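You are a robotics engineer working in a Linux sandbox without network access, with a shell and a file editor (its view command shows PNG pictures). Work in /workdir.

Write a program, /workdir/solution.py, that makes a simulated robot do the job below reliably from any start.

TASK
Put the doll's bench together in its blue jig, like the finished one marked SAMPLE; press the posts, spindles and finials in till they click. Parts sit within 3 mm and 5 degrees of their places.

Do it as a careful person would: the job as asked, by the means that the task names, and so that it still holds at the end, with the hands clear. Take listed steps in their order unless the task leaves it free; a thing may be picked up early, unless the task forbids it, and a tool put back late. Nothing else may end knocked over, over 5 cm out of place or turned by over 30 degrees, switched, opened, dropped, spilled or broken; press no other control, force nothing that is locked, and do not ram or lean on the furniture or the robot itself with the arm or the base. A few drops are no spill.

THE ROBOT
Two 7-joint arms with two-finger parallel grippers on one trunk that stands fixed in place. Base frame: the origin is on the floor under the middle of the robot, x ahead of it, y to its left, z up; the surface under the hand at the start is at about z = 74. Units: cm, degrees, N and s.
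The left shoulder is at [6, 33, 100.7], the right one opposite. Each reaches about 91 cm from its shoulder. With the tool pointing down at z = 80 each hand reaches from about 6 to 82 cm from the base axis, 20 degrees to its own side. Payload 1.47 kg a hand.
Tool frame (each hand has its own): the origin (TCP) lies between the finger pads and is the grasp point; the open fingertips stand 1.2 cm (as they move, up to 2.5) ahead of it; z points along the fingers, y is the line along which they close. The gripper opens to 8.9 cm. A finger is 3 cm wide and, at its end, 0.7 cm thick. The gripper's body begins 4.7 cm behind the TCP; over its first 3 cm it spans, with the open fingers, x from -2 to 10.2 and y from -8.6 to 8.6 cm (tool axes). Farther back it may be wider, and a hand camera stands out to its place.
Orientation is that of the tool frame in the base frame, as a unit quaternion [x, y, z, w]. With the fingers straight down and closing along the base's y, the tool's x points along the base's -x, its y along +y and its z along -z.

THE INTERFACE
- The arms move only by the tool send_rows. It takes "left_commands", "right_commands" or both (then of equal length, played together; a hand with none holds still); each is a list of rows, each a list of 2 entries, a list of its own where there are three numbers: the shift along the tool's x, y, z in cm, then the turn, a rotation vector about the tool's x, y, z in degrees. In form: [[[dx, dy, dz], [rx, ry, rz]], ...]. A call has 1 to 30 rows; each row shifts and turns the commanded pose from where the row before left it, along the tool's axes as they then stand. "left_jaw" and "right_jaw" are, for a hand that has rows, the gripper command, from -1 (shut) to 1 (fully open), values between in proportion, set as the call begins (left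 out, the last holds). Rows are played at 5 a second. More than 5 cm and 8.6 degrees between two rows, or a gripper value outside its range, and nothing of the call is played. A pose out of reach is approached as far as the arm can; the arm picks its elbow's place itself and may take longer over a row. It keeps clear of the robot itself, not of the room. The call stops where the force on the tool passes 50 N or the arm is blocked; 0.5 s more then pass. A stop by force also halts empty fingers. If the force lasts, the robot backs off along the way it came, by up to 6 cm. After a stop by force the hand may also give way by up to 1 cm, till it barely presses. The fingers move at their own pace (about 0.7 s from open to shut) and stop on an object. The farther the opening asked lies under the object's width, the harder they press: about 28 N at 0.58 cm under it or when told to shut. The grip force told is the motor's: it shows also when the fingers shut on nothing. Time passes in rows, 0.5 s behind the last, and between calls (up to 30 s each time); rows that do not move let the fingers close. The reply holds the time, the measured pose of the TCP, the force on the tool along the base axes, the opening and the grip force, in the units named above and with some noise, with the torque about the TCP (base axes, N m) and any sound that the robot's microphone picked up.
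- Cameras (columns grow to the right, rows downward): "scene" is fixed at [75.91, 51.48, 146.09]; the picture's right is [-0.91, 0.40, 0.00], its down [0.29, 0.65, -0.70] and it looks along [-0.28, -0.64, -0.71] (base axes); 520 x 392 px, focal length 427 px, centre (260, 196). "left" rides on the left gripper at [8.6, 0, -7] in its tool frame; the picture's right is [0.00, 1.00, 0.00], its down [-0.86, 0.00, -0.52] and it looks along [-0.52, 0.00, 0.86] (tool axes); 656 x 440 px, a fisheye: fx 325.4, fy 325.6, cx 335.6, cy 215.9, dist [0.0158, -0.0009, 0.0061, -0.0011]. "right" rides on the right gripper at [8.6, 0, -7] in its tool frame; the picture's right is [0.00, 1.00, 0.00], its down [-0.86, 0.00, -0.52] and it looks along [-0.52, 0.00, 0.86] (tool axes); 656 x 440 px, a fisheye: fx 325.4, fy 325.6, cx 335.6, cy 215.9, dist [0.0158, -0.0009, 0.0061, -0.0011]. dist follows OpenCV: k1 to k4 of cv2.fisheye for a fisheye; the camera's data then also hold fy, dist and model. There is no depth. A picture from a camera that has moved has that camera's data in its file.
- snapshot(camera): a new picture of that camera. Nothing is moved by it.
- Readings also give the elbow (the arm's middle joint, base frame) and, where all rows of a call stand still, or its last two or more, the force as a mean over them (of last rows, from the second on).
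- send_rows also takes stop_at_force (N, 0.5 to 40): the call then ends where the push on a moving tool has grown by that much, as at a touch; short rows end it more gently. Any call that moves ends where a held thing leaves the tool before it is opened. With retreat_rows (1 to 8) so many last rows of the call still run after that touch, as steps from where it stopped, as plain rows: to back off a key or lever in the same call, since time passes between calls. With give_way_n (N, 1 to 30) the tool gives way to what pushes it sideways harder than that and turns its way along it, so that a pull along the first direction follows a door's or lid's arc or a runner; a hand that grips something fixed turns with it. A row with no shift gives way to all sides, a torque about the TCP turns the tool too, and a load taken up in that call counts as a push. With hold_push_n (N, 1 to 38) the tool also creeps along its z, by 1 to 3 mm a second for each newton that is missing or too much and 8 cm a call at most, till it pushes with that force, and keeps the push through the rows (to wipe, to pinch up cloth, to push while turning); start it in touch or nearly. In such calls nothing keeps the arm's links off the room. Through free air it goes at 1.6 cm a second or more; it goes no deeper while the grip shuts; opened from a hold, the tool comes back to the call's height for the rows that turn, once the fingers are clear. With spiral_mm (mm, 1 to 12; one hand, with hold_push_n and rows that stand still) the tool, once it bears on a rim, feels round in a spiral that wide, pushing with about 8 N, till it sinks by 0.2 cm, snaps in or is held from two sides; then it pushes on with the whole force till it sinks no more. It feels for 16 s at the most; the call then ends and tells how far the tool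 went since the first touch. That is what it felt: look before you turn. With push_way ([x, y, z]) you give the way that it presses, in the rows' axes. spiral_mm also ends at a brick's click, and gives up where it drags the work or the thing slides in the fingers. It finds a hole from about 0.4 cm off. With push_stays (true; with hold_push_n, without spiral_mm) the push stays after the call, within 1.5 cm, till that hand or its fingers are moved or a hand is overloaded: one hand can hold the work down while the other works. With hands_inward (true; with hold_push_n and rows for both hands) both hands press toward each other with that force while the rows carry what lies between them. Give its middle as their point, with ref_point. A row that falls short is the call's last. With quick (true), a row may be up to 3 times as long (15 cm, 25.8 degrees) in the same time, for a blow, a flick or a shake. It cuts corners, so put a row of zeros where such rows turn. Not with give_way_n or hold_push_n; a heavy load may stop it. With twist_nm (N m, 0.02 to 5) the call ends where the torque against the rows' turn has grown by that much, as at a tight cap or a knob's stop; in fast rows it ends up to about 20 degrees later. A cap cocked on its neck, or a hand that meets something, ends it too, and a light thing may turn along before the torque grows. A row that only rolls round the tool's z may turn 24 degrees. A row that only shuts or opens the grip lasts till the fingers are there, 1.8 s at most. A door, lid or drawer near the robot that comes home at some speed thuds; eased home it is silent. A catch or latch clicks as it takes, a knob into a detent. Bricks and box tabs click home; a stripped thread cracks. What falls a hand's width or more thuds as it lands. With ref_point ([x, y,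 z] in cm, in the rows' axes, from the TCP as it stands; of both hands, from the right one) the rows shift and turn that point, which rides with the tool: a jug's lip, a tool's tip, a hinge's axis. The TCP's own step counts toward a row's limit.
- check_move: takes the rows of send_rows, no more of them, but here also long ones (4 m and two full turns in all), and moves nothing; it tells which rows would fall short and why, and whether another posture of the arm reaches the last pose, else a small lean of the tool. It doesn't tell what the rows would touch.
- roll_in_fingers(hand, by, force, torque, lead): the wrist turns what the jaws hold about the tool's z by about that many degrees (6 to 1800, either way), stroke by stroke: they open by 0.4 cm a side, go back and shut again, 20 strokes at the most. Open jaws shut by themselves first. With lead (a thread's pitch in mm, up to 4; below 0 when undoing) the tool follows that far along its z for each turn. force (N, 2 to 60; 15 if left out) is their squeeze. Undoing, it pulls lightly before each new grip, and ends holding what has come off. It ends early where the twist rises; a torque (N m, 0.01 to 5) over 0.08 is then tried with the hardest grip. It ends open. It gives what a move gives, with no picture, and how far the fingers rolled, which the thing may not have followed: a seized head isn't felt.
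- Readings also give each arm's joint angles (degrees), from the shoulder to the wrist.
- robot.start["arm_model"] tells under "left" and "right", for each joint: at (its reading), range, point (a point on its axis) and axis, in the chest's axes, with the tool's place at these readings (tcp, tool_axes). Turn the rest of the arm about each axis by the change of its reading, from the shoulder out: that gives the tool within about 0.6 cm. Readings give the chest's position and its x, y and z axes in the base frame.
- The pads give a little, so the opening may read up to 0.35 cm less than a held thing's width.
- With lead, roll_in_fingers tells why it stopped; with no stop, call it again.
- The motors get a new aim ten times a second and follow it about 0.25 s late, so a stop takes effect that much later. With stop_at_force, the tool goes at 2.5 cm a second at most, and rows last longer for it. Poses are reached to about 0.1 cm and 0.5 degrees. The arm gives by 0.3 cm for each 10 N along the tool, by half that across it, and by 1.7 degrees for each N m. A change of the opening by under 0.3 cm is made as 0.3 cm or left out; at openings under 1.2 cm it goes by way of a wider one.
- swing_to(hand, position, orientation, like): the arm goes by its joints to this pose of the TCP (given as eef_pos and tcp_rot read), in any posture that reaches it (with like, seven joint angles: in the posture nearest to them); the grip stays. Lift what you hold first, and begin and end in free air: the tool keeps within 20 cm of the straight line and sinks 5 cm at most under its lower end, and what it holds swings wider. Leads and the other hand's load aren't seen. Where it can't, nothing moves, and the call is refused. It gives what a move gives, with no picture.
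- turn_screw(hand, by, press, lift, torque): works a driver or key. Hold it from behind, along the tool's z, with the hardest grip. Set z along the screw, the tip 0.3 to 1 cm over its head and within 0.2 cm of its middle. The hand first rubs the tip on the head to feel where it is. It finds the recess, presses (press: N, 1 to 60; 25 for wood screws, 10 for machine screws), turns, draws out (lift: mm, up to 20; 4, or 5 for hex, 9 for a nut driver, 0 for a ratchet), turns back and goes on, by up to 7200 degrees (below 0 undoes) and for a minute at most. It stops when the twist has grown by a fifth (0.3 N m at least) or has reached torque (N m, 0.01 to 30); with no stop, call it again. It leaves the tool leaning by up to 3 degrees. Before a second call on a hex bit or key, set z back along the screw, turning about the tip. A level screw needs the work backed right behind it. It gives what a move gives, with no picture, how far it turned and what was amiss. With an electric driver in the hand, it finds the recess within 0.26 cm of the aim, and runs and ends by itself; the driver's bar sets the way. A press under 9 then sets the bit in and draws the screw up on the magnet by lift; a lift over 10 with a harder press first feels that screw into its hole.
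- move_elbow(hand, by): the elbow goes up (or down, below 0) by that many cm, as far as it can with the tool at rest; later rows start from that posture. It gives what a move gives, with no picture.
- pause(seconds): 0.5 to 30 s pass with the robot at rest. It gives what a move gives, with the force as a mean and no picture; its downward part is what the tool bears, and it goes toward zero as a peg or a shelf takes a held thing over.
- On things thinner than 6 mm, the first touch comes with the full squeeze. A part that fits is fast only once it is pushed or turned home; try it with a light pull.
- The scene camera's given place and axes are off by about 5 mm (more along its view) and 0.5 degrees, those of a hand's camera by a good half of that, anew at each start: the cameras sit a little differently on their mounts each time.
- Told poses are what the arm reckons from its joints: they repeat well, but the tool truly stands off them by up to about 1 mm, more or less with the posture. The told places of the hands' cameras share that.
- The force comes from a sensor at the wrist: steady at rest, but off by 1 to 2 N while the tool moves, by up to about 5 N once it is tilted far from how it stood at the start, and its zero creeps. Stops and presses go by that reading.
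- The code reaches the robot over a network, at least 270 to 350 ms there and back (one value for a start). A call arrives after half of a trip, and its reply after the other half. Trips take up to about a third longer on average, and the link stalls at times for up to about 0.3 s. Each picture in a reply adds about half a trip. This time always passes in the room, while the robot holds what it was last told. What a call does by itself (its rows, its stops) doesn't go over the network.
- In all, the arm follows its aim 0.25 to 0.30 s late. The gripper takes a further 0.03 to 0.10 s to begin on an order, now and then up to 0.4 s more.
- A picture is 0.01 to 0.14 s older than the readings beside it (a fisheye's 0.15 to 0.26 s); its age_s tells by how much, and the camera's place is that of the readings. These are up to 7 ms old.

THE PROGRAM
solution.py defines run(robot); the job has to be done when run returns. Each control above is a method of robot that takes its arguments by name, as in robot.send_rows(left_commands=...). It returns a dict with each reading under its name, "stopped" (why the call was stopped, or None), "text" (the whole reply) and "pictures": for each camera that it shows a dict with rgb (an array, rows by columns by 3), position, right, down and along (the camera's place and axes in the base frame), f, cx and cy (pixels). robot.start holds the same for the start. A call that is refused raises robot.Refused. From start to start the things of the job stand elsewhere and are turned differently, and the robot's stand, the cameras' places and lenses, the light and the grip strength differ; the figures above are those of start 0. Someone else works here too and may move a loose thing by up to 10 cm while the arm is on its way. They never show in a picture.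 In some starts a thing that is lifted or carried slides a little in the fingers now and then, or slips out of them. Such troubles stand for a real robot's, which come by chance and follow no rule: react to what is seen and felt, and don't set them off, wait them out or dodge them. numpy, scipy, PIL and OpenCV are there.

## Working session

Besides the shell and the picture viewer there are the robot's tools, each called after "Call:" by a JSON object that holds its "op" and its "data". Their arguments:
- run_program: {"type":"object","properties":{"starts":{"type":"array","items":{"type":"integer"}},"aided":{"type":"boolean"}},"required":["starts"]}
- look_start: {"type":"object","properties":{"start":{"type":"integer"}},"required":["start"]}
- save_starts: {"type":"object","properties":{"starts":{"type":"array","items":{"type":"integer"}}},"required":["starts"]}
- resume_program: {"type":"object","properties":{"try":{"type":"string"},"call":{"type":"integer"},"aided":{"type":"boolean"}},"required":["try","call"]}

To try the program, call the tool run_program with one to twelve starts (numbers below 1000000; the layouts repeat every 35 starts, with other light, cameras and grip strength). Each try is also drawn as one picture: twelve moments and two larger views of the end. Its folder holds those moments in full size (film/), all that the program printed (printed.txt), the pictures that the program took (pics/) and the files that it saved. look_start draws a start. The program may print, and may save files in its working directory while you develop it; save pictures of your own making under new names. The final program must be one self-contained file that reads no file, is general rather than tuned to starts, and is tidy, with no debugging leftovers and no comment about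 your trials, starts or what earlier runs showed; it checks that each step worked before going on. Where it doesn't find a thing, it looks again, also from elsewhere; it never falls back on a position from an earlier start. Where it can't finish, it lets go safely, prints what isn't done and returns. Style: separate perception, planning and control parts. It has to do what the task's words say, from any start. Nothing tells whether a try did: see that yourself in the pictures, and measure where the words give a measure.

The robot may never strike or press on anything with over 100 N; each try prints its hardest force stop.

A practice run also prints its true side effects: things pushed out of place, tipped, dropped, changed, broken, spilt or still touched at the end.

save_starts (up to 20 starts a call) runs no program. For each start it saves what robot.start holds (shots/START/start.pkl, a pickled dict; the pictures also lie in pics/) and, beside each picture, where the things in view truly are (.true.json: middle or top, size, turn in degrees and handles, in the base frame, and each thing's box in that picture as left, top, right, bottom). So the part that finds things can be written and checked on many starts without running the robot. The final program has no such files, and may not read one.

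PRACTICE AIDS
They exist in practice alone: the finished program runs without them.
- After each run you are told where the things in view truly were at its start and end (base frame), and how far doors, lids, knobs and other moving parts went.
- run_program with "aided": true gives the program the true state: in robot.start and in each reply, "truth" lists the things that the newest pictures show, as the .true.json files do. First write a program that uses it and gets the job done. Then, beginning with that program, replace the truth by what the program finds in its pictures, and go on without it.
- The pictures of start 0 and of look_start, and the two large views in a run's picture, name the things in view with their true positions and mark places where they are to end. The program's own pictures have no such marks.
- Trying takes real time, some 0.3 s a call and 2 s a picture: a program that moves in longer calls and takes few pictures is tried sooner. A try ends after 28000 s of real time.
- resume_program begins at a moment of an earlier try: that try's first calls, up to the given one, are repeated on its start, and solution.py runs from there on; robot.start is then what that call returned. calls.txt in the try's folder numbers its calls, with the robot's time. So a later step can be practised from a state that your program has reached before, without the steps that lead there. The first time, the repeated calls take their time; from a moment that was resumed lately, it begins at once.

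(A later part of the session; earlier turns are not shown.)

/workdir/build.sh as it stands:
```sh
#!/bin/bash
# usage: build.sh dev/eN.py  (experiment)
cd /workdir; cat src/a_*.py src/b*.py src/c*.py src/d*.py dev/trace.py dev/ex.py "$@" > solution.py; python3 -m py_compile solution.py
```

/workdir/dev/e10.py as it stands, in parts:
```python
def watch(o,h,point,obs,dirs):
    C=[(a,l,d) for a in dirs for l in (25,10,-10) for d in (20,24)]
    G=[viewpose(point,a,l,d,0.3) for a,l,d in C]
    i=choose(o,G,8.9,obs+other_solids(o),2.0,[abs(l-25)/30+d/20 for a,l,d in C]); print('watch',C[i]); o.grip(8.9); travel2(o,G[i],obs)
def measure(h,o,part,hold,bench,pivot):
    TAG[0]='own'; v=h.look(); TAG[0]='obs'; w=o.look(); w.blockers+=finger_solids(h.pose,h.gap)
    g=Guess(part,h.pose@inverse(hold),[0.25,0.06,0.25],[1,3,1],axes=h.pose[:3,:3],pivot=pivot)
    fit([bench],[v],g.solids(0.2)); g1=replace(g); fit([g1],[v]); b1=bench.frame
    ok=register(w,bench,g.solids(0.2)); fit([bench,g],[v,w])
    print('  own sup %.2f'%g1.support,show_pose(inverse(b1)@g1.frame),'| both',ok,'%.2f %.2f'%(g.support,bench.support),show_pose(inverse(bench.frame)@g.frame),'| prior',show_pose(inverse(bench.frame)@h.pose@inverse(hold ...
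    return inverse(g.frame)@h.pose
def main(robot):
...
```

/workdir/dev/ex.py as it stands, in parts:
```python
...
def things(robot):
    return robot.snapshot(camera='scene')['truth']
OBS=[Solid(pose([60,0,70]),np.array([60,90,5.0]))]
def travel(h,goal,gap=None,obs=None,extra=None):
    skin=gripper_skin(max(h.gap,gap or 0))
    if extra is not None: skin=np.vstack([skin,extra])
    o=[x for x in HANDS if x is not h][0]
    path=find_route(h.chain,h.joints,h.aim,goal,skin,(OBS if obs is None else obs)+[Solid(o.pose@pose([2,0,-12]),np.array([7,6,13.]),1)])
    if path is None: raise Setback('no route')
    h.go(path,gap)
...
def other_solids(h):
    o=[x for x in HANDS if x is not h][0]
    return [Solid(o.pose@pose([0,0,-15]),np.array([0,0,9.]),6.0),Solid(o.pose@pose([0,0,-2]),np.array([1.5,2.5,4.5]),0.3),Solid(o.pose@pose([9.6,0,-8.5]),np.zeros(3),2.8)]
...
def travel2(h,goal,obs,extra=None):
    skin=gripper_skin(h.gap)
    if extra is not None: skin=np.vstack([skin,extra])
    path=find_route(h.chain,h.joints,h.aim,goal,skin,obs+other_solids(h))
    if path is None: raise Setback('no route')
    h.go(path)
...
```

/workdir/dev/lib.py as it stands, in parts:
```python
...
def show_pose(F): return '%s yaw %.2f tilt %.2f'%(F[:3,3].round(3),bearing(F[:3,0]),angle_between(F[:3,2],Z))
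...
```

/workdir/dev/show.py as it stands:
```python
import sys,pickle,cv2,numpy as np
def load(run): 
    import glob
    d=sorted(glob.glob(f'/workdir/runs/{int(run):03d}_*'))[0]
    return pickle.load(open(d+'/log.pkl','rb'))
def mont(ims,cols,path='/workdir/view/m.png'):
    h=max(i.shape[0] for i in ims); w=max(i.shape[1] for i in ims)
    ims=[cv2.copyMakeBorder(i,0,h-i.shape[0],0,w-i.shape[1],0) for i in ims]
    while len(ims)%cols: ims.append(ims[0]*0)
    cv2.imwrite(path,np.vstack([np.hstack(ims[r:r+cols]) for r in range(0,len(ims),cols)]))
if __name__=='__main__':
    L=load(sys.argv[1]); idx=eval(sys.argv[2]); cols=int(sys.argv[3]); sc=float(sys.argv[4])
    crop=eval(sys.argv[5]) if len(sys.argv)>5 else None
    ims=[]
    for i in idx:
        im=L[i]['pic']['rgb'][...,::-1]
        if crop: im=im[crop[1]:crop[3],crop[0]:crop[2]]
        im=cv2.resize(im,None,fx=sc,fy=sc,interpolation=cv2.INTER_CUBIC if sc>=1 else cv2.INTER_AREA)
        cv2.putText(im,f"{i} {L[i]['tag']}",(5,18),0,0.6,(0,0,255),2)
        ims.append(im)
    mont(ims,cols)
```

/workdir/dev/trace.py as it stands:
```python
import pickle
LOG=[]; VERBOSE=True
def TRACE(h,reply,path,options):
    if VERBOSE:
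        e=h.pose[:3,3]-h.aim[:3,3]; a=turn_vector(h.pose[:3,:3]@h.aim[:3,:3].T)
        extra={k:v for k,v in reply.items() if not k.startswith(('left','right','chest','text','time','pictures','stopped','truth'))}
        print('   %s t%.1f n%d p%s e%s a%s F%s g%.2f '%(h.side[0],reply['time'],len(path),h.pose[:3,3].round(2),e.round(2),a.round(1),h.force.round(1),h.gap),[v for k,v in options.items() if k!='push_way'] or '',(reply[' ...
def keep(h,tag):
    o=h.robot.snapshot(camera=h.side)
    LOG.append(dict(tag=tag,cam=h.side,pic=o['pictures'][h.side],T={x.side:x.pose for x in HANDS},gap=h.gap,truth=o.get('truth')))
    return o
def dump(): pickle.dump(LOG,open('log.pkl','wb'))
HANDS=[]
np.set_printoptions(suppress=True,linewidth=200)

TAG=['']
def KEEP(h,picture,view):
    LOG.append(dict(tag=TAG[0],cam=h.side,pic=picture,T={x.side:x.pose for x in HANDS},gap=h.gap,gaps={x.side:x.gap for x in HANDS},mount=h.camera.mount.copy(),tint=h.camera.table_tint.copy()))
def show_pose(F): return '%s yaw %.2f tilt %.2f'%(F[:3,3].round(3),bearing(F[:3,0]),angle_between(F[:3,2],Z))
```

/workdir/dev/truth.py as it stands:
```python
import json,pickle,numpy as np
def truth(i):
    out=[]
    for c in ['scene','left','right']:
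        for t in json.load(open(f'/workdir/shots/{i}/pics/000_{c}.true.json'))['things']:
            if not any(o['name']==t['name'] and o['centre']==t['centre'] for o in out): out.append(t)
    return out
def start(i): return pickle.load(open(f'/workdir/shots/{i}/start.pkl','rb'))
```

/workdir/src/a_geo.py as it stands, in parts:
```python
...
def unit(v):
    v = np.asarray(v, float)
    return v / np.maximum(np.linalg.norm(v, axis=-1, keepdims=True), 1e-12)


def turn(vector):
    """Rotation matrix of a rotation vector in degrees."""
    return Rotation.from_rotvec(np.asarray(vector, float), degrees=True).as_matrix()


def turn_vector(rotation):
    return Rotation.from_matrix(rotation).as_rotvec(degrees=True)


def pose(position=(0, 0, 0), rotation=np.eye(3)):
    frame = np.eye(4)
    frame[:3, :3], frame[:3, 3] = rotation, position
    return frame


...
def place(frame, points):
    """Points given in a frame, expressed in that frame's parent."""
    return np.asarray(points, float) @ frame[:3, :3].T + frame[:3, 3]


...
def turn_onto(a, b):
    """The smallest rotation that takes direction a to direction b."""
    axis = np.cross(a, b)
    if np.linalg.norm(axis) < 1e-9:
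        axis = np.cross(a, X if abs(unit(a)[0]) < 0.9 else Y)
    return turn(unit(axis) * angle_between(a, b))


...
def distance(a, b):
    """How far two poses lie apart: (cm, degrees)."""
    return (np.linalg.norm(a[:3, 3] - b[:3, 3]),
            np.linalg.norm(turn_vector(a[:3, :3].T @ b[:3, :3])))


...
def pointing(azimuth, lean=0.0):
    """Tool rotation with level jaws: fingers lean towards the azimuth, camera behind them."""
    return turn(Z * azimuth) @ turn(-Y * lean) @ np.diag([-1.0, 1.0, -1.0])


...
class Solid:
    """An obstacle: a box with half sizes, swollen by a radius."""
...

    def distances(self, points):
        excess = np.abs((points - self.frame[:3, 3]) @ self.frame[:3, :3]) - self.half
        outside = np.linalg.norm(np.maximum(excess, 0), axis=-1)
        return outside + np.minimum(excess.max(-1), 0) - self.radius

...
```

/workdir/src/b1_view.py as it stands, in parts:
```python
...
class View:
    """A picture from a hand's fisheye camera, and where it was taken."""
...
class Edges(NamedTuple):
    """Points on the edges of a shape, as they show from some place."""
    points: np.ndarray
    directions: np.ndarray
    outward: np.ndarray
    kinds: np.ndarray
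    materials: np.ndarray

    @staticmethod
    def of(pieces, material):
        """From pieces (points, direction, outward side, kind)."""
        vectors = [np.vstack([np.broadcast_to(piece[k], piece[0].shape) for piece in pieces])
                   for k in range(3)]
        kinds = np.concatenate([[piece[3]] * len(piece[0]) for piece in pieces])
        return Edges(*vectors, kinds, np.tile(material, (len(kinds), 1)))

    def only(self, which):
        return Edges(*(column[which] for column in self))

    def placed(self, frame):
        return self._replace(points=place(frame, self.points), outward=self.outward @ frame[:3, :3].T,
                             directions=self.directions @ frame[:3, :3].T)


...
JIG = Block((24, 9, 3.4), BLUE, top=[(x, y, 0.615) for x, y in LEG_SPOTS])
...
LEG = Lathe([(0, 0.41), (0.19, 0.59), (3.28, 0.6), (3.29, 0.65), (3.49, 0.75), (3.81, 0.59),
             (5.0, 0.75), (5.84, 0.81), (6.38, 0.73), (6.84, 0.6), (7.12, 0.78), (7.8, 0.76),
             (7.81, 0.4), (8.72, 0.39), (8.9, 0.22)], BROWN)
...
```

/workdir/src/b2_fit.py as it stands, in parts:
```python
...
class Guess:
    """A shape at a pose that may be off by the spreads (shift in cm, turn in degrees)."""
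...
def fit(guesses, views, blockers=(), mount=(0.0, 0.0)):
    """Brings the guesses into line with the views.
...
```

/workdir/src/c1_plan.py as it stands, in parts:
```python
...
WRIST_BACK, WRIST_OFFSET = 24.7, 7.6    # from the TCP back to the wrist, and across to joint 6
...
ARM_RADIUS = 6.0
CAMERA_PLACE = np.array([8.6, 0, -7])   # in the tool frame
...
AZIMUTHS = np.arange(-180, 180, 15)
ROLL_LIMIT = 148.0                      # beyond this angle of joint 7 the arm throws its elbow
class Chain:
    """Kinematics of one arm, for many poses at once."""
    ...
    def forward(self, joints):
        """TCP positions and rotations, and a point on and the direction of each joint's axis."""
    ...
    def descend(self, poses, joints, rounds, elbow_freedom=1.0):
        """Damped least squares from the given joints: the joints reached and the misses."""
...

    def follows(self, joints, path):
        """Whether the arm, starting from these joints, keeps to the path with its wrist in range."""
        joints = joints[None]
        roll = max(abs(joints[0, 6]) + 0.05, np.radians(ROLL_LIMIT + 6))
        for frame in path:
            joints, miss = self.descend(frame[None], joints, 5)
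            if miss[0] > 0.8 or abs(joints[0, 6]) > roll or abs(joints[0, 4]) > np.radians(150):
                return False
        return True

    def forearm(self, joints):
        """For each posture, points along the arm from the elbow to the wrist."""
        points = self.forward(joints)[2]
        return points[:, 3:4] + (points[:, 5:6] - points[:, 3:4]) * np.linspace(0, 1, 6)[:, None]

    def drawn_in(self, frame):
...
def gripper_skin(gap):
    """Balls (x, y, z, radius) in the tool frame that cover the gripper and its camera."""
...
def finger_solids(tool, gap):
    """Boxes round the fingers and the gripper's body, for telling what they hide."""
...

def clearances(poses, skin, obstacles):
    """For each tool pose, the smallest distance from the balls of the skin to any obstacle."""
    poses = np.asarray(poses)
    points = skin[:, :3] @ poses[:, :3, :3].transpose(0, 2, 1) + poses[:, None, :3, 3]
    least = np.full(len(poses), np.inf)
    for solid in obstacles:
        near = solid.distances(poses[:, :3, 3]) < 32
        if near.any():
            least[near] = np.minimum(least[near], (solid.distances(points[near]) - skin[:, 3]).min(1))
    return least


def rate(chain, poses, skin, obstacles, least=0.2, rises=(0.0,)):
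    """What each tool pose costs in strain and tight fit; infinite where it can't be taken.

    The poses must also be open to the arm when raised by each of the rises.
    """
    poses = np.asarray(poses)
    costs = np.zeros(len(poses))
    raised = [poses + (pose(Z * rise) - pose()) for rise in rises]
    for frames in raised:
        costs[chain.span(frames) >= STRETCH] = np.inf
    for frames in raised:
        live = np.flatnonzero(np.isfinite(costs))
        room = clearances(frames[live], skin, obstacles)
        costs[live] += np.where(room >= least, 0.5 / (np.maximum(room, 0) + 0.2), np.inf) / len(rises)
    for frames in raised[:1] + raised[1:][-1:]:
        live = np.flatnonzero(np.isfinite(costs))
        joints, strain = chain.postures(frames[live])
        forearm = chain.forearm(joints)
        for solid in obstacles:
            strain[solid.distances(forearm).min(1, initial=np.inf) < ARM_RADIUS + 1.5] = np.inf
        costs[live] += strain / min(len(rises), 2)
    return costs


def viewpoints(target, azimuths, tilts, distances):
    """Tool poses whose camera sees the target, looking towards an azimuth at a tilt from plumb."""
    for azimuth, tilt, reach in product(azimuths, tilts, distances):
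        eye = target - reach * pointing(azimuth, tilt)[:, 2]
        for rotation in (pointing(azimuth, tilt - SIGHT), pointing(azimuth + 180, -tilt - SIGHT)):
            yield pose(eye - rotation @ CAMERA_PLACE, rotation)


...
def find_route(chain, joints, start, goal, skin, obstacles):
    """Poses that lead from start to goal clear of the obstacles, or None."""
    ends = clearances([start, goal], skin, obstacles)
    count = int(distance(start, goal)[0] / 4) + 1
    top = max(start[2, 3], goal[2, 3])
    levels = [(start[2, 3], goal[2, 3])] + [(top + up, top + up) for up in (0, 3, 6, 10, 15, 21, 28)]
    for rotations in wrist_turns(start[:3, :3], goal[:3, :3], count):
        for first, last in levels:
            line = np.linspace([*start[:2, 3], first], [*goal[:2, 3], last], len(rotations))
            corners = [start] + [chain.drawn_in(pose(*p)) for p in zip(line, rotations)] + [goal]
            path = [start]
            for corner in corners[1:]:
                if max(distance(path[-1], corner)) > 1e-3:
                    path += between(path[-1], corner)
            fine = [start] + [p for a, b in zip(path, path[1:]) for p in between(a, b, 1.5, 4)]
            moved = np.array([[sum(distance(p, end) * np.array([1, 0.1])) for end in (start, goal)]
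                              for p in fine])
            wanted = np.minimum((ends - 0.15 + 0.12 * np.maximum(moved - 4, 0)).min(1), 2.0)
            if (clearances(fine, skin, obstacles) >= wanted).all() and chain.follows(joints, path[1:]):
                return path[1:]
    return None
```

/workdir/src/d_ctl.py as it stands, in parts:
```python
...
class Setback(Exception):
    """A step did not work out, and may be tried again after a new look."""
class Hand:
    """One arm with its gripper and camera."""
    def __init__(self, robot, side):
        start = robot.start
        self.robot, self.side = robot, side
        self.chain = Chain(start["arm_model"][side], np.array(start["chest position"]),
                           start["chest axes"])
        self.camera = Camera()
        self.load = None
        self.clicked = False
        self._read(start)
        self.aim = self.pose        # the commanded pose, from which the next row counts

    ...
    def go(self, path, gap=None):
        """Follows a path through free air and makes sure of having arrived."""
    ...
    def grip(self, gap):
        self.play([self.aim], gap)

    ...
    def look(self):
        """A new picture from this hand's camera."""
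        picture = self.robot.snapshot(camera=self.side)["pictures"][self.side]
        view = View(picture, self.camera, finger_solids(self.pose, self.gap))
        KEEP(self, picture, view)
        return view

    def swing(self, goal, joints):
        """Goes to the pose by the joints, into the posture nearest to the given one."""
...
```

```bash
cd /workdir && python3 - <<'E'
s=open('dev/e10.py').read()
a=s.index('def watch'); b=s.index('def measure')
s=s[:a]+'''def watch(o,h,point,obs,dirs):
    G=np.array(list(viewpoints(point,AZIMUTHS,(75,60,45),(16,20,25))))
    cost=rate(o.chain,G,gripper_skin(8.9),obs+other_solids(o),1.5)
    eye=G[:,:3,:3]@CAMERA_PLACE+G[:,:3,3]; ray=point-eye; d=np.linalg.norm(ray,axis=1)
    cost+=d/10+np.abs(unit(ray)[:,2])*2+3*np.abs(unit(ray)@h.pose[:3,0])
    for k in np.argsort(cost)[:6]:
        if not np.isfinite(cost[k]): raise Setback('no watch')
        try:
            o.grip(8.9); travel2(o,G[k],obs); print('watch',cost[k].round(1),ray[k].round(1),G[k][:3,2].round(1)); return
        except Setback as e: print(e)
'''+s[b:]
open('dev/e10.py','w').write(s)
E
./build.sh dev/st18.py dev/e10.py
```

```text
(no output)
```

Call:
{"op": "resume_program", "data": {"try": "016", "call": 380}}

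```text
refused: try: one of 007_start0, 008_start0, 009_start18, 010_start18, 011_start18, 012_start18, 013_start18, 014_start18, 015_start18, 016_start18, 017_start18, 018_start18
```

Call:
{"op": "resume_program", "data": {"try": "016_start18", "call": 380}}

```text
start 18: the program ran to its end; ended at 1069 s after 97 calls; force stops 0; side effects: none; picture: runs/019_start18/film.png
truly, at the start (base frame, cm): blue leg jig middle [65.6, 0.3, 76.7], turned 95.0 degrees; doll bench leg middle [55.0, 34.2, 79.4], turned -90.0 degrees; doll bench leg middle [55.0, 29.8, 79.4], turned -90.0 degrees; doll bench leg middle [55.0, 25.4, 79.4], turned -90.0 degrees; doll bench leg middle [55.0, 21.0, 79.4], turned -90.0 degrees; doll bench seat middle [52.6, 5.3, 75.8], turned -84.0 degrees; crest rail middle [42.8, -7.2, 75.3], turned 97.0 degrees; pale back spindle middle [68.0, -15.5, 79.6], turned -90.0 degrees; pale back spindle middle [68.0, -19.9, 79.6], turned -90.0 degrees; pale back spindle middle [68.0, -24.3, 79.6], turned -90.0 degrees; pale back spindle middle [68.0, -28.7, 79.6], turned -90.0 degrees; pale back spindle middle [68.0, -33.1, 79.6], turned -90.0 degrees; thick back post middle [68.0, 31.0, 79.6], turned -90.0 degrees; thick back post middle [68.0, 25.0, 79.6], turned -90.0 degrees; acorn finial middle [58.3, -16.8, 75.7], turned 6.0 degrees; acorn finial middle [49.2, -31.4, 75.7], turned -107.0 degrees
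truly, at the end (base frame, cm): blue leg jig middle [65.6, 0.3, 76.7], turned 95.0 degrees; doll bench leg middle [63.1, 8.1, 79.8], turned 56.0 degrees; doll bench leg middle [64.5, -7.9, 79.8], turned 170.0 degrees; doll bench leg middle [66.7, 8.4, 79.8], turned 76.0 degrees; doll bench leg middle [68.1, -7.5, 79.8], turned 105.0 degrees; doll bench seat middle [65.6, 0.3, 84.0], turned -85.0 degrees; crest rail middle [67.5, 0.5, 93.1], turned 95.0 degrees; pale back spindle middle [67.0, 7.0, 88.2], turned -104.0 degrees; pale back spindle middle [67.2, 3.8, 88.2], turned -101.0 degrees; pale back spindle middle [67.5, 0.5, 88.2], turned -90.0 degrees; pale back spindle middle [67.8, -2.8, 88.2], turned 89.0 degrees; pale back spindle middle [68.1, -6.1, 88.2], turned 110.0 degrees; thick back post middle [66.7, 10.4, 88.2], turned 80.0 degrees; thick back post middle [68.4, -9.5, 88.2], turned 15.0 degrees; acorn finial middle [68.4, -9.5, 95.1], turned -86.0 degrees; acorn finial middle [49.2, -31.4, 75.7], turned -107.0 degrees
True ['stopped', 'text', 'time']
[2.5 inf inf inf inf inf inf inf inf inf inf inf inf inf inf inf 1.3 0.3 0.7 1.5 inf 0.4 0.6 1.5 inf 0.9 0.5 1.4 inf 1.3 0.5 1.3]
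[42.839 -7.213 75.326] yaw -83.07 tilt 0.17 1.0
gap 1.6 weight [ 0.28  0.01 -0.63]
watch 3.0 [19.3  0.  -5.2] [ 0.8  0.  -0.6]
  own sup 0.67 [-0.003  1.83  10.86 ] yaw -0.68 tilt 0.37 | both True 0.84 0.89 [-0.216  1.8   10.977] yaw -0.60 tilt 0.17 | prior [-0.078  1.816 10.915] yaw -0.45 tilt 0.13
   settle 0 [[-0.07, 0.06, 0.0], [0.14, 0.07, 0.06]] [-0.2 -0.   0.6]
   settle 1 [[-0.05, -0.02, 0.01], [-0.12, -0.02, 0.01]] [-0.  -0.1 -0.2]
   settle 2 [[0.02, 0.03, -0.01], [-0.05, 0.03, -0.01]] [-0.  -0.1 -0.2]
   settle 3 [[0.1, 0.02, -0.01], [0.04, 0.01, -0.05]] [ 0.1  0.3 -0.2]
   settle 4 [[-0.06, 0.02, -0.01], [0.05, 0.03, 0.05]] [-0.2 -0.2  0.3]
  own sup 0.66 [ 0.023  1.905 10.173] yaw -0.23 tilt 0.02 | both True 0.86 0.92 [ 0.048  1.898 10.23 ] yaw -0.11 tilt 0.16 | prior [ 0.014  1.933 10.197] yaw 0.09 tilt 0.28
touch True 0.02 [-0.8  0.7  0.2] False
touch True 0.02 [-1.   0.7  0.3] False
done [0.036 1.901 9.089] yaw -0.09 tilt 0.53 0.8187134502923976
finial [ 59.81 -16.42  75.78] [-0.99 -0.11 -0.  ] 0.4785714285714286
25 [ 56.932 -16.743  78.082] yaw -173.51 tilt 150.00 [0.2  0.   2.55]
gap 1.48
[ 68.537 -11.736  96.498] yaw 94.64 tilt 119.90
watch 3.7 [23.3  6.2 -6.5] [ 0.8  0.2 -0.6]
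  own sup 0.56 [10.178  1.758 11.091] yaw 179.62 tilt 0.51 | both True 0.78 0.83 [10.158  1.751 10.945] yaw 179.58 tilt 0.79 | prior [10.145  1.763 11.101] yaw 179.58 tilt 0.31
   settle 0 [[0.07, -0.01, -0.01]] [ 0.3  0.2 -0.1]
   settle 1 [[0.05, -0.05, -0.06]] [ 0.1 -0.2 -0.1]
   settle 2 [[-0.01, -0.02, 0.03]] [ 0.  -0.2  0. ]
  own sup 0.76 [ 9.913  1.879 10.499] yaw 179.96 tilt 0.97 | both True 0.59 0.84 [10.003  1.888 10.639] yaw 179.96 tilt 0.17 | prior [ 9.942  1.886 10.548] yaw 179.96 tilt 0.24
touch True 0.4 [0.6 0.4 1. ] False
touch True 0.33 [0.4 0.7 1.3] False
poke left (np.int64(-75), 10)
   l t1016.0 n12 p[67.01  6.04 97.07] e[ 0.05 -0.04 -0.  ] a[ 0.1 -0.2  0.1] F[-0.8  0.5  0.5] g0.00  [3] stopped in row 10  
   l t1018.4 n8 p[67.    6.04 97.05] e[ 0.04 -0.04 -0.02] a[ 0.1 -0.6  0.1] F[-0.8  0.6  6.6] g0.00  [8, True]  
poke right (np.int64(75), 10)
 first touch 0.141
 F 14 -0.03 False
 F 20 -0.17 True
```

View /workdir/runs/019_start18/film.png

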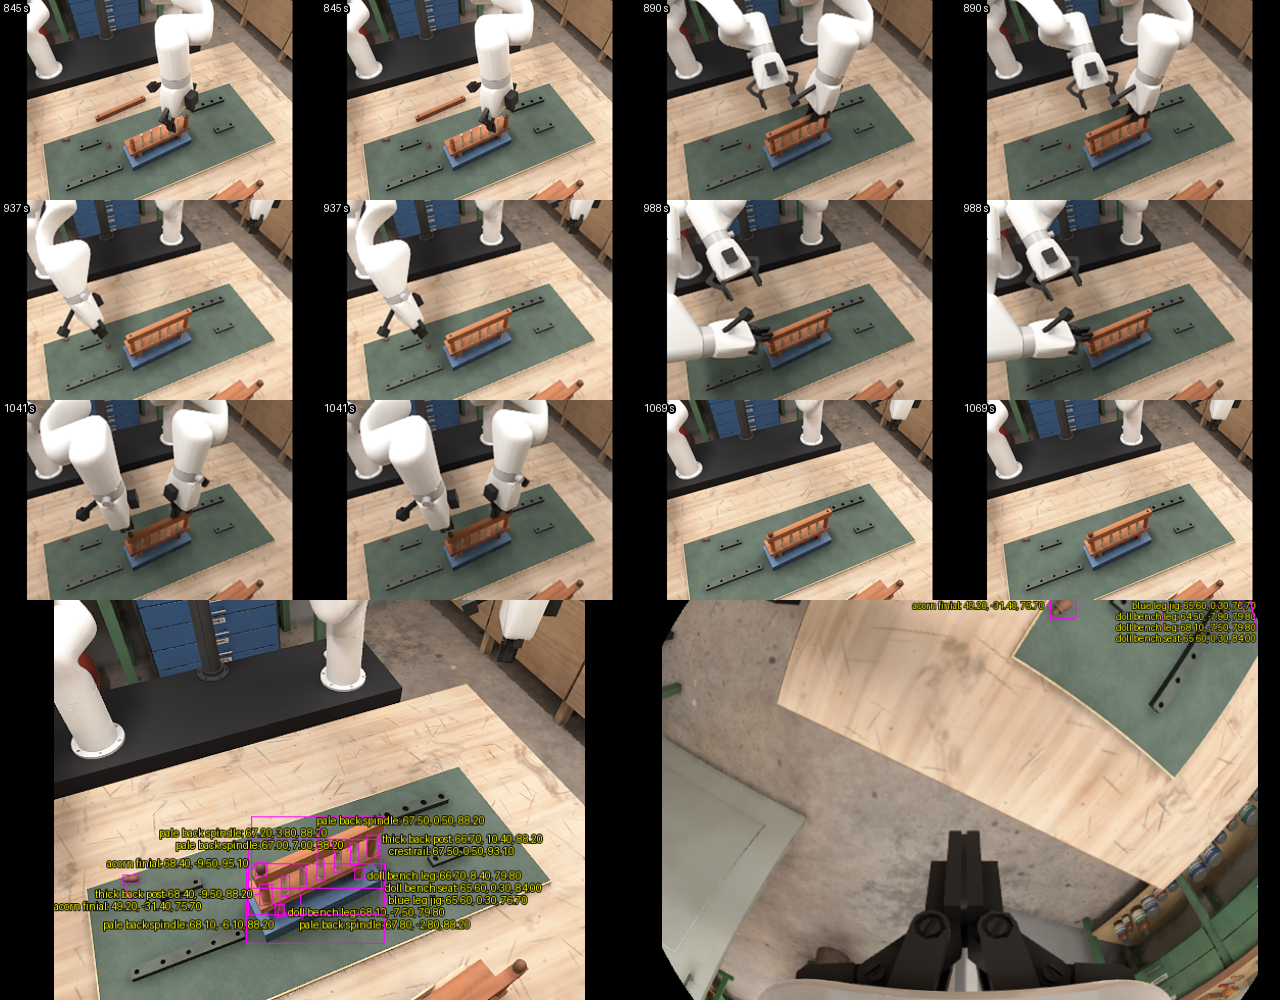

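```bash
cd /workdir && python3 - <<'E'
import sys; sys.path.insert(0,'dev')
from show import load
L=load(19); print([(i,e['tag'],e['cam']) for i,e in enumerate(L)])
E
python3 dev/show.py 19 "[4,5,7,8,11,12,15,16,17]" 3 0.8
```

```text
[(0, 'rail', 'left'), (1, 'rail', 'left'), (2, 'own', 'left'), (3, 'obs', 'right'), (4, 'own', 'left'), (5, 'obs', 'right'), (6, 'obs', 'right'), (7, 'obs', 'left'), (8, 'finial', 'right'), (9, 'finial', 'right'), (10, 'finial', 'right'), (11, 'finial', 'right'), (12, 'finial', 'right'), (13, 'own', 'right'), (14, 'obs', 'left'), (15, 'own', 'right'), (16, 'obs', 'left'), (17, 'in', 'left'), (18, 'in', 'left')]
```

View /workdir/view/m.png

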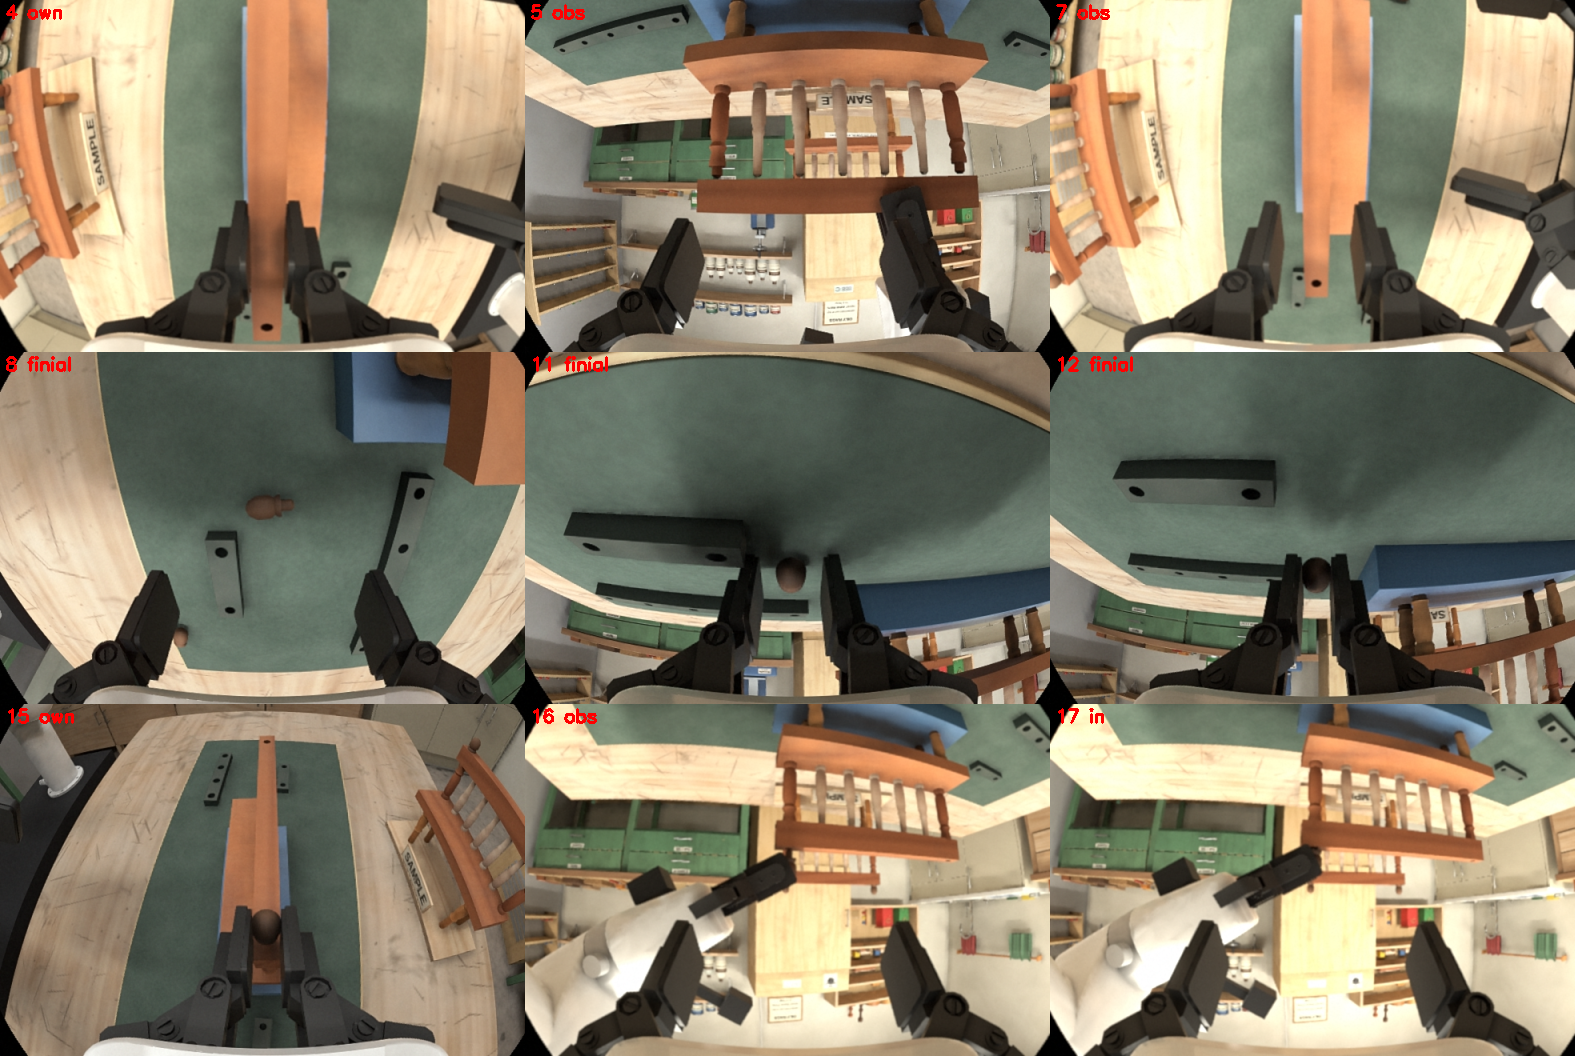

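```bash
cd /workdir && git add -A src dev build.sh >/dev/null 2>&1; git commit -qm wip >/dev/null 2>&1; python3 - <<'E'
s=open('src/a_geo.py').read()
s=s.replace('''    def distances(self, points):
        excess''','''    @staticmethod
    def capsule(a, b, radius):
        return Solid(pose((a + b) / 2, turn_onto(Z, b - a)), Z * np.linalg.norm(b - a) / 2, radius)

    def distances(self, points):
        excess''')
open('src/a_geo.py','w').write(s)
s=open('src/c1_plan.py').read()
a=s.index('def clearances'); b=s.index('def rate')
s=s[:a]+'''def arm_solids(chain, joints, tool, gap):
    """What an arm and its gripper take up."""
    points = chain.forward(joints[None])[2][0]
    corners = [*points[[1, 3, 5]], *place(tool, [-WRIST_BACK * Z, -16 * Z])]
    return ([Solid.capsule(a, b, ARM_RADIUS) for a, b in zip(corners, corners[1:])]
            + [Solid.capsule(*place(tool, [[9.6, 0, -8.5], [5, 0, -11]]), 2.7)]
            + finger_solids(tool, gap))


def clearances(poses, skin, obstacles):
    """For each tool pose, the least distance from the balls of the skin to any obstacle, up to 3."""
    def placed(frames, points):
        return points @ frames[:, :3, :3].transpose(0, 2, 1) + frames[:, None, :3, 3]

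    poses = np.asarray(poses)
    least = np.full(len(poses), 3.0)
    cells, owners = np.unique(skin[:, :3] // 6, axis=0, return_inverse=True)
    clusters = [skin[owners.ravel() == k] for k in range(len(cells))]
    middles = np.array([balls[:, :3].mean(0) for balls in clusters])
    sizes = [(np.linalg.norm(balls[:, :3] - middle, axis=1) + balls[:, 3]).max()
             for balls, middle in zip(clusters, middles)]
    middles = placed(poses, middles)
    for solid in obstacles:
        near = solid.distances(middles) - sizes < least[:, None]
        for k in np.flatnonzero(near.any(0)):
            which, balls = near[:, k], clusters[k]
            room = solid.distances(placed(poses[which], balls[:, :3])) - balls[:, 3]
            least[which] = np.minimum(least[which], room.min(1))
    return least


'''+s[b:]
s=s.replace('''    def follows(self, joints, path):
        """Whether the arm, starting from these joints, keeps to the path with its wrist in range."""
        joints = joints[None]
        roll = max(abs(joints[0, 6]) + 0.05, np.radians(ROLL_LIMIT + 6))
        for frame in path:
            joints, miss = self.descend(frame[None], joints, 5)
            if miss[0] > 0.8 or abs(joints[0, 6]) > roll or abs(joints[0, 4]) > np.radians(150):
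                return False
        return True

    def forearm(self, joints):
        """For each posture, points along the arm from the elbow to the wrist."""
        points = self.forward(joints)[2]
        return points[:, 3:4] + (points[:, 5:6] - points[:, 3:4]) * np.linspace(0, 1, 6)[:, None]
''','''    def follows(self, joints, path, obstacles):
        """Whether the arm, starting from these joints, keeps to the path with its wrist in range."""
        postures = [joints]
        roll = max(abs(joints[6]) + 0.05, np.radians(ROLL_LIMIT + 6))
        for frame in path:
            (joints,), (miss,) = self.descend(frame[None], joints[None], 5)
            if miss > 0.8 or abs(joints[6]) > roll or abs(joints[4]) > np.radians(150):
                return False
            postures.append(joints)
        room = self.elbow_room(np.array(postures), obstacles)
        return room.min() >= min(room[0] - 0.5, 0)

    def elbow_room(self, joints, obstacles):
        """For each posture, how far the arm from the elbow to the wrist keeps off the obstacles."""
        points = self.forward(joints)[2]
        arm = points[:, 3:4] + (points[:, 5:6] - points[:, 3:4]) * np.linspace(0, 1, 6)[:, None]
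        return np.min([solid.distances(arm) for solid in obstacles], (0, 2)) - ARM_RADIUS
''')
s=s.replace('''        forearm = chain.forearm(joints)
        for solid in obstacles:
            strain[solid.distances(forearm).min(1, initial=np.inf) < ARM_RADIUS + 1.5] = np.inf
''','''        strain[chain.elbow_room(joints, obstacles) < 1.5] = np.inf
''')
s=s.replace('''            if (clearances(fine, skin, obstacles) >= wanted).all() and chain.follows(joints, path[1:]):
''','''            if ((clearances(fine, skin, obstacles) >= wanted).all()
                    and chain.follows(joints, path[1:], obstacles)):
''')
open('src/c1_plan.py','w').write(s)
E
cat > dev/t8.py <<'E'
from lib import *
import time
st=start(0); ch={s:Chain(st['arm_model'][s],np.array(st['chest position']),st['chest axes']) for s in ('left','right')}
P=np.array(list(viewpoints(np.array([60,0,78.]),AZIMUTHS,(0,12,24,40,60,75),(16,20,25))))
obs=[Solid(pose([60,0,70]),np.array([60,90,5.]))]+[LEG.solid(pose([55,y,75])) for y in range(-30,30,3)]
sk=gripper_skin(3); print(len(P),len(sk))
t=time.time(); c=clearances(P,sk,obs); print(time.time()-t)
pts=sk[:,:3]@P[:,:3,:3].transpose(0,2,1)+P[:,None,:3,3]; t=time.time(); d=np.min([(o.distances(pts)-sk[:,3]).min(1) for o in obs],0); print(time.time()-t,np.abs(np.minimum(d,3)-c).max())
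t=time.time(); r=rate(ch['left'],P,sk,obs); print(time.time()-t,np.isfinite(r).sum())
print(rate(ch['left'],P[:2]+(pose(X*100)-pose()),sk,obs))
E
cd dev && python3 t8.py
```

```text
864 515
0.06297683715820312
0.7887282371520996 0.0
0.13413739204406738 335
[inf inf]
```

```bash
cd /workdir && git status --short | head; python3 - <<'E'
s=open('src/d_ctl.py').read()
if 'def travel' not in s:
    s=s.replace('''        self.load = None
        self.clicked = False
''','''        self.other = None           # the other hand
        self.load = None
        self.clicked = False
        outward = np.sign(self.chain.shoulder[1])
        self.rest = pose(self.chain.shoulder + [40, 15 * outward, 5], pointing(60 * outward))
''')
    s=s.replace('''        view = View(picture, self.camera, finger_solids(self.pose, self.gap))
''','''        view = View(picture, self.camera, finger_solids(self.pose, self.gap) + self.other.solids())
''')
    s=s.rstrip('\n')+'''

    def solids(self):
        return arm_solids(self.chain, self.joints, self.pose, self.gap)

    def skin(self):
        return gripper_skin(self.gap)

    def travel(self, goal, obstacles):
        """Goes to the pose round the obstacles and the other arm."""
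        path = find_route(self.chain, self.joints, self.aim, goal, self.skin(),
                          obstacles + self.other.solids())
        if path is None:
            raise Setback(f"no way was found for the {self.side} hand")
        if path:
            self.go(path)

    def visit(self, poses, costs, obstacles):
        """Goes to the cheapest of the poses to which there is a way; False if there is none."""
        for k in cheapest(costs, 4):
            path = find_route(self.chain, self.joints, self.aim, poses[k], self.skin(),
                              obstacles + self.other.solids())
            if path is not None:
                self.go(path + [poses[k]])
                return True
        return False
'''
    open('src/d_ctl.py','w').write(s)
s=open('src/c1_plan.py').read()
if 'def cheapest' not in s:
    s=s.replace('def viewpoints(','''def cheapest(costs, count):
    """Indices of the lowest finite costs."""
    return [k for k in np.argsort(costs)[:count] if np.isfinite(costs[k])]


def viewpoints(''')
    open('src/c1_plan.py','w').write(s)
E
cat > dev/e11.py <<'E'
def main(robot):
    global VERBOSE
    L,R=Hand(robot,'left'),Hand(robot,'right'); L.other,R.other=R,L; HANDS.extend([L,R]); VERBOSE=False
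    T=things(robot); LOG.append(dict(tag='truth',truth=T))
    for h in (L,R): h.swing(h.rest,h.chain.postures([h.rest])[0][0])
    obs=[Solid(pose([60,0,70]),np.array([60,90,22.]))]
    for h,sg in ((L,1),(R,-1)):
        TAG[0]='survey'
        for x,y in ((48,42),(48,24),(48,7),(74,7),(74,24),(74,42)):
            t=np.array([x,sg*y,75.]); P=np.array(list(viewpoints(t,AZIMUTHS,(0,12,24),(32,))))
            eye=P[:,:3,:3]@CAMERA_PLACE+P[:,:3,3]
            cost=rate(h.chain,P,h.skin(),obs+h.other.solids(),2)+np.linalg.norm(eye[:,:2]-t[:2],axis=1)/6+np.array([distance(h.aim,p)[1] for p in P])/120
            if h.visit(P,cost,obs): h.look()
            else: print('skip',x,y)
        h.travel(h.rest,obs)
    j=[t for t in T if t['name']=='blue leg jig'][0]; jig=Guess(JIG,pose(j['centre'],turn(Z*j['yaw'])),0.4,1.5)
    obs=[Solid(pose([60,0,70]),np.array([60,90,8.5]))]+[LEG.solid(pose([*t['centre'][:2],75])) for t in T if t['size'][2]>8]+[Solid(pose([100,0,80]),np.array([8,60,17.]))]
    TAG[0]='calib'
    for h in (R,L):
        V=[]; P=np.array(list(viewpoints(place(jig.frame,Z*1.7),AZIMUTHS,(10,25,45),(18,))))
        cost=rate(h.chain,P,h.skin(),obs+h.other.solids(),2); Q=Rotation.from_matrix(P[:,:3,:3]); near=np.full(len(P),120.)
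        for k in range(5):
            if h.visit(P,cost-near/20,obs): V.append(h.look()); V[-1].slack=(0.04,0.1)
            near=np.minimum(near,np.degrees((Q*Rotation.from_matrix(h.pose[:3,:3]).inv()).magnitude()))
        for k in range(2): fit([jig],V,mount=(0.3,0.4))
        print(h.side,len(V),show_pose(jig.frame),round(jig.support,2),h.camera.mount[:3,3].round(2),turn_vector(h.camera.mount[:3,:3]).round(2))
        h.travel(h.rest,obs)
E
./build.sh dev/e11.py
```

```text
bash: git: command not found
```

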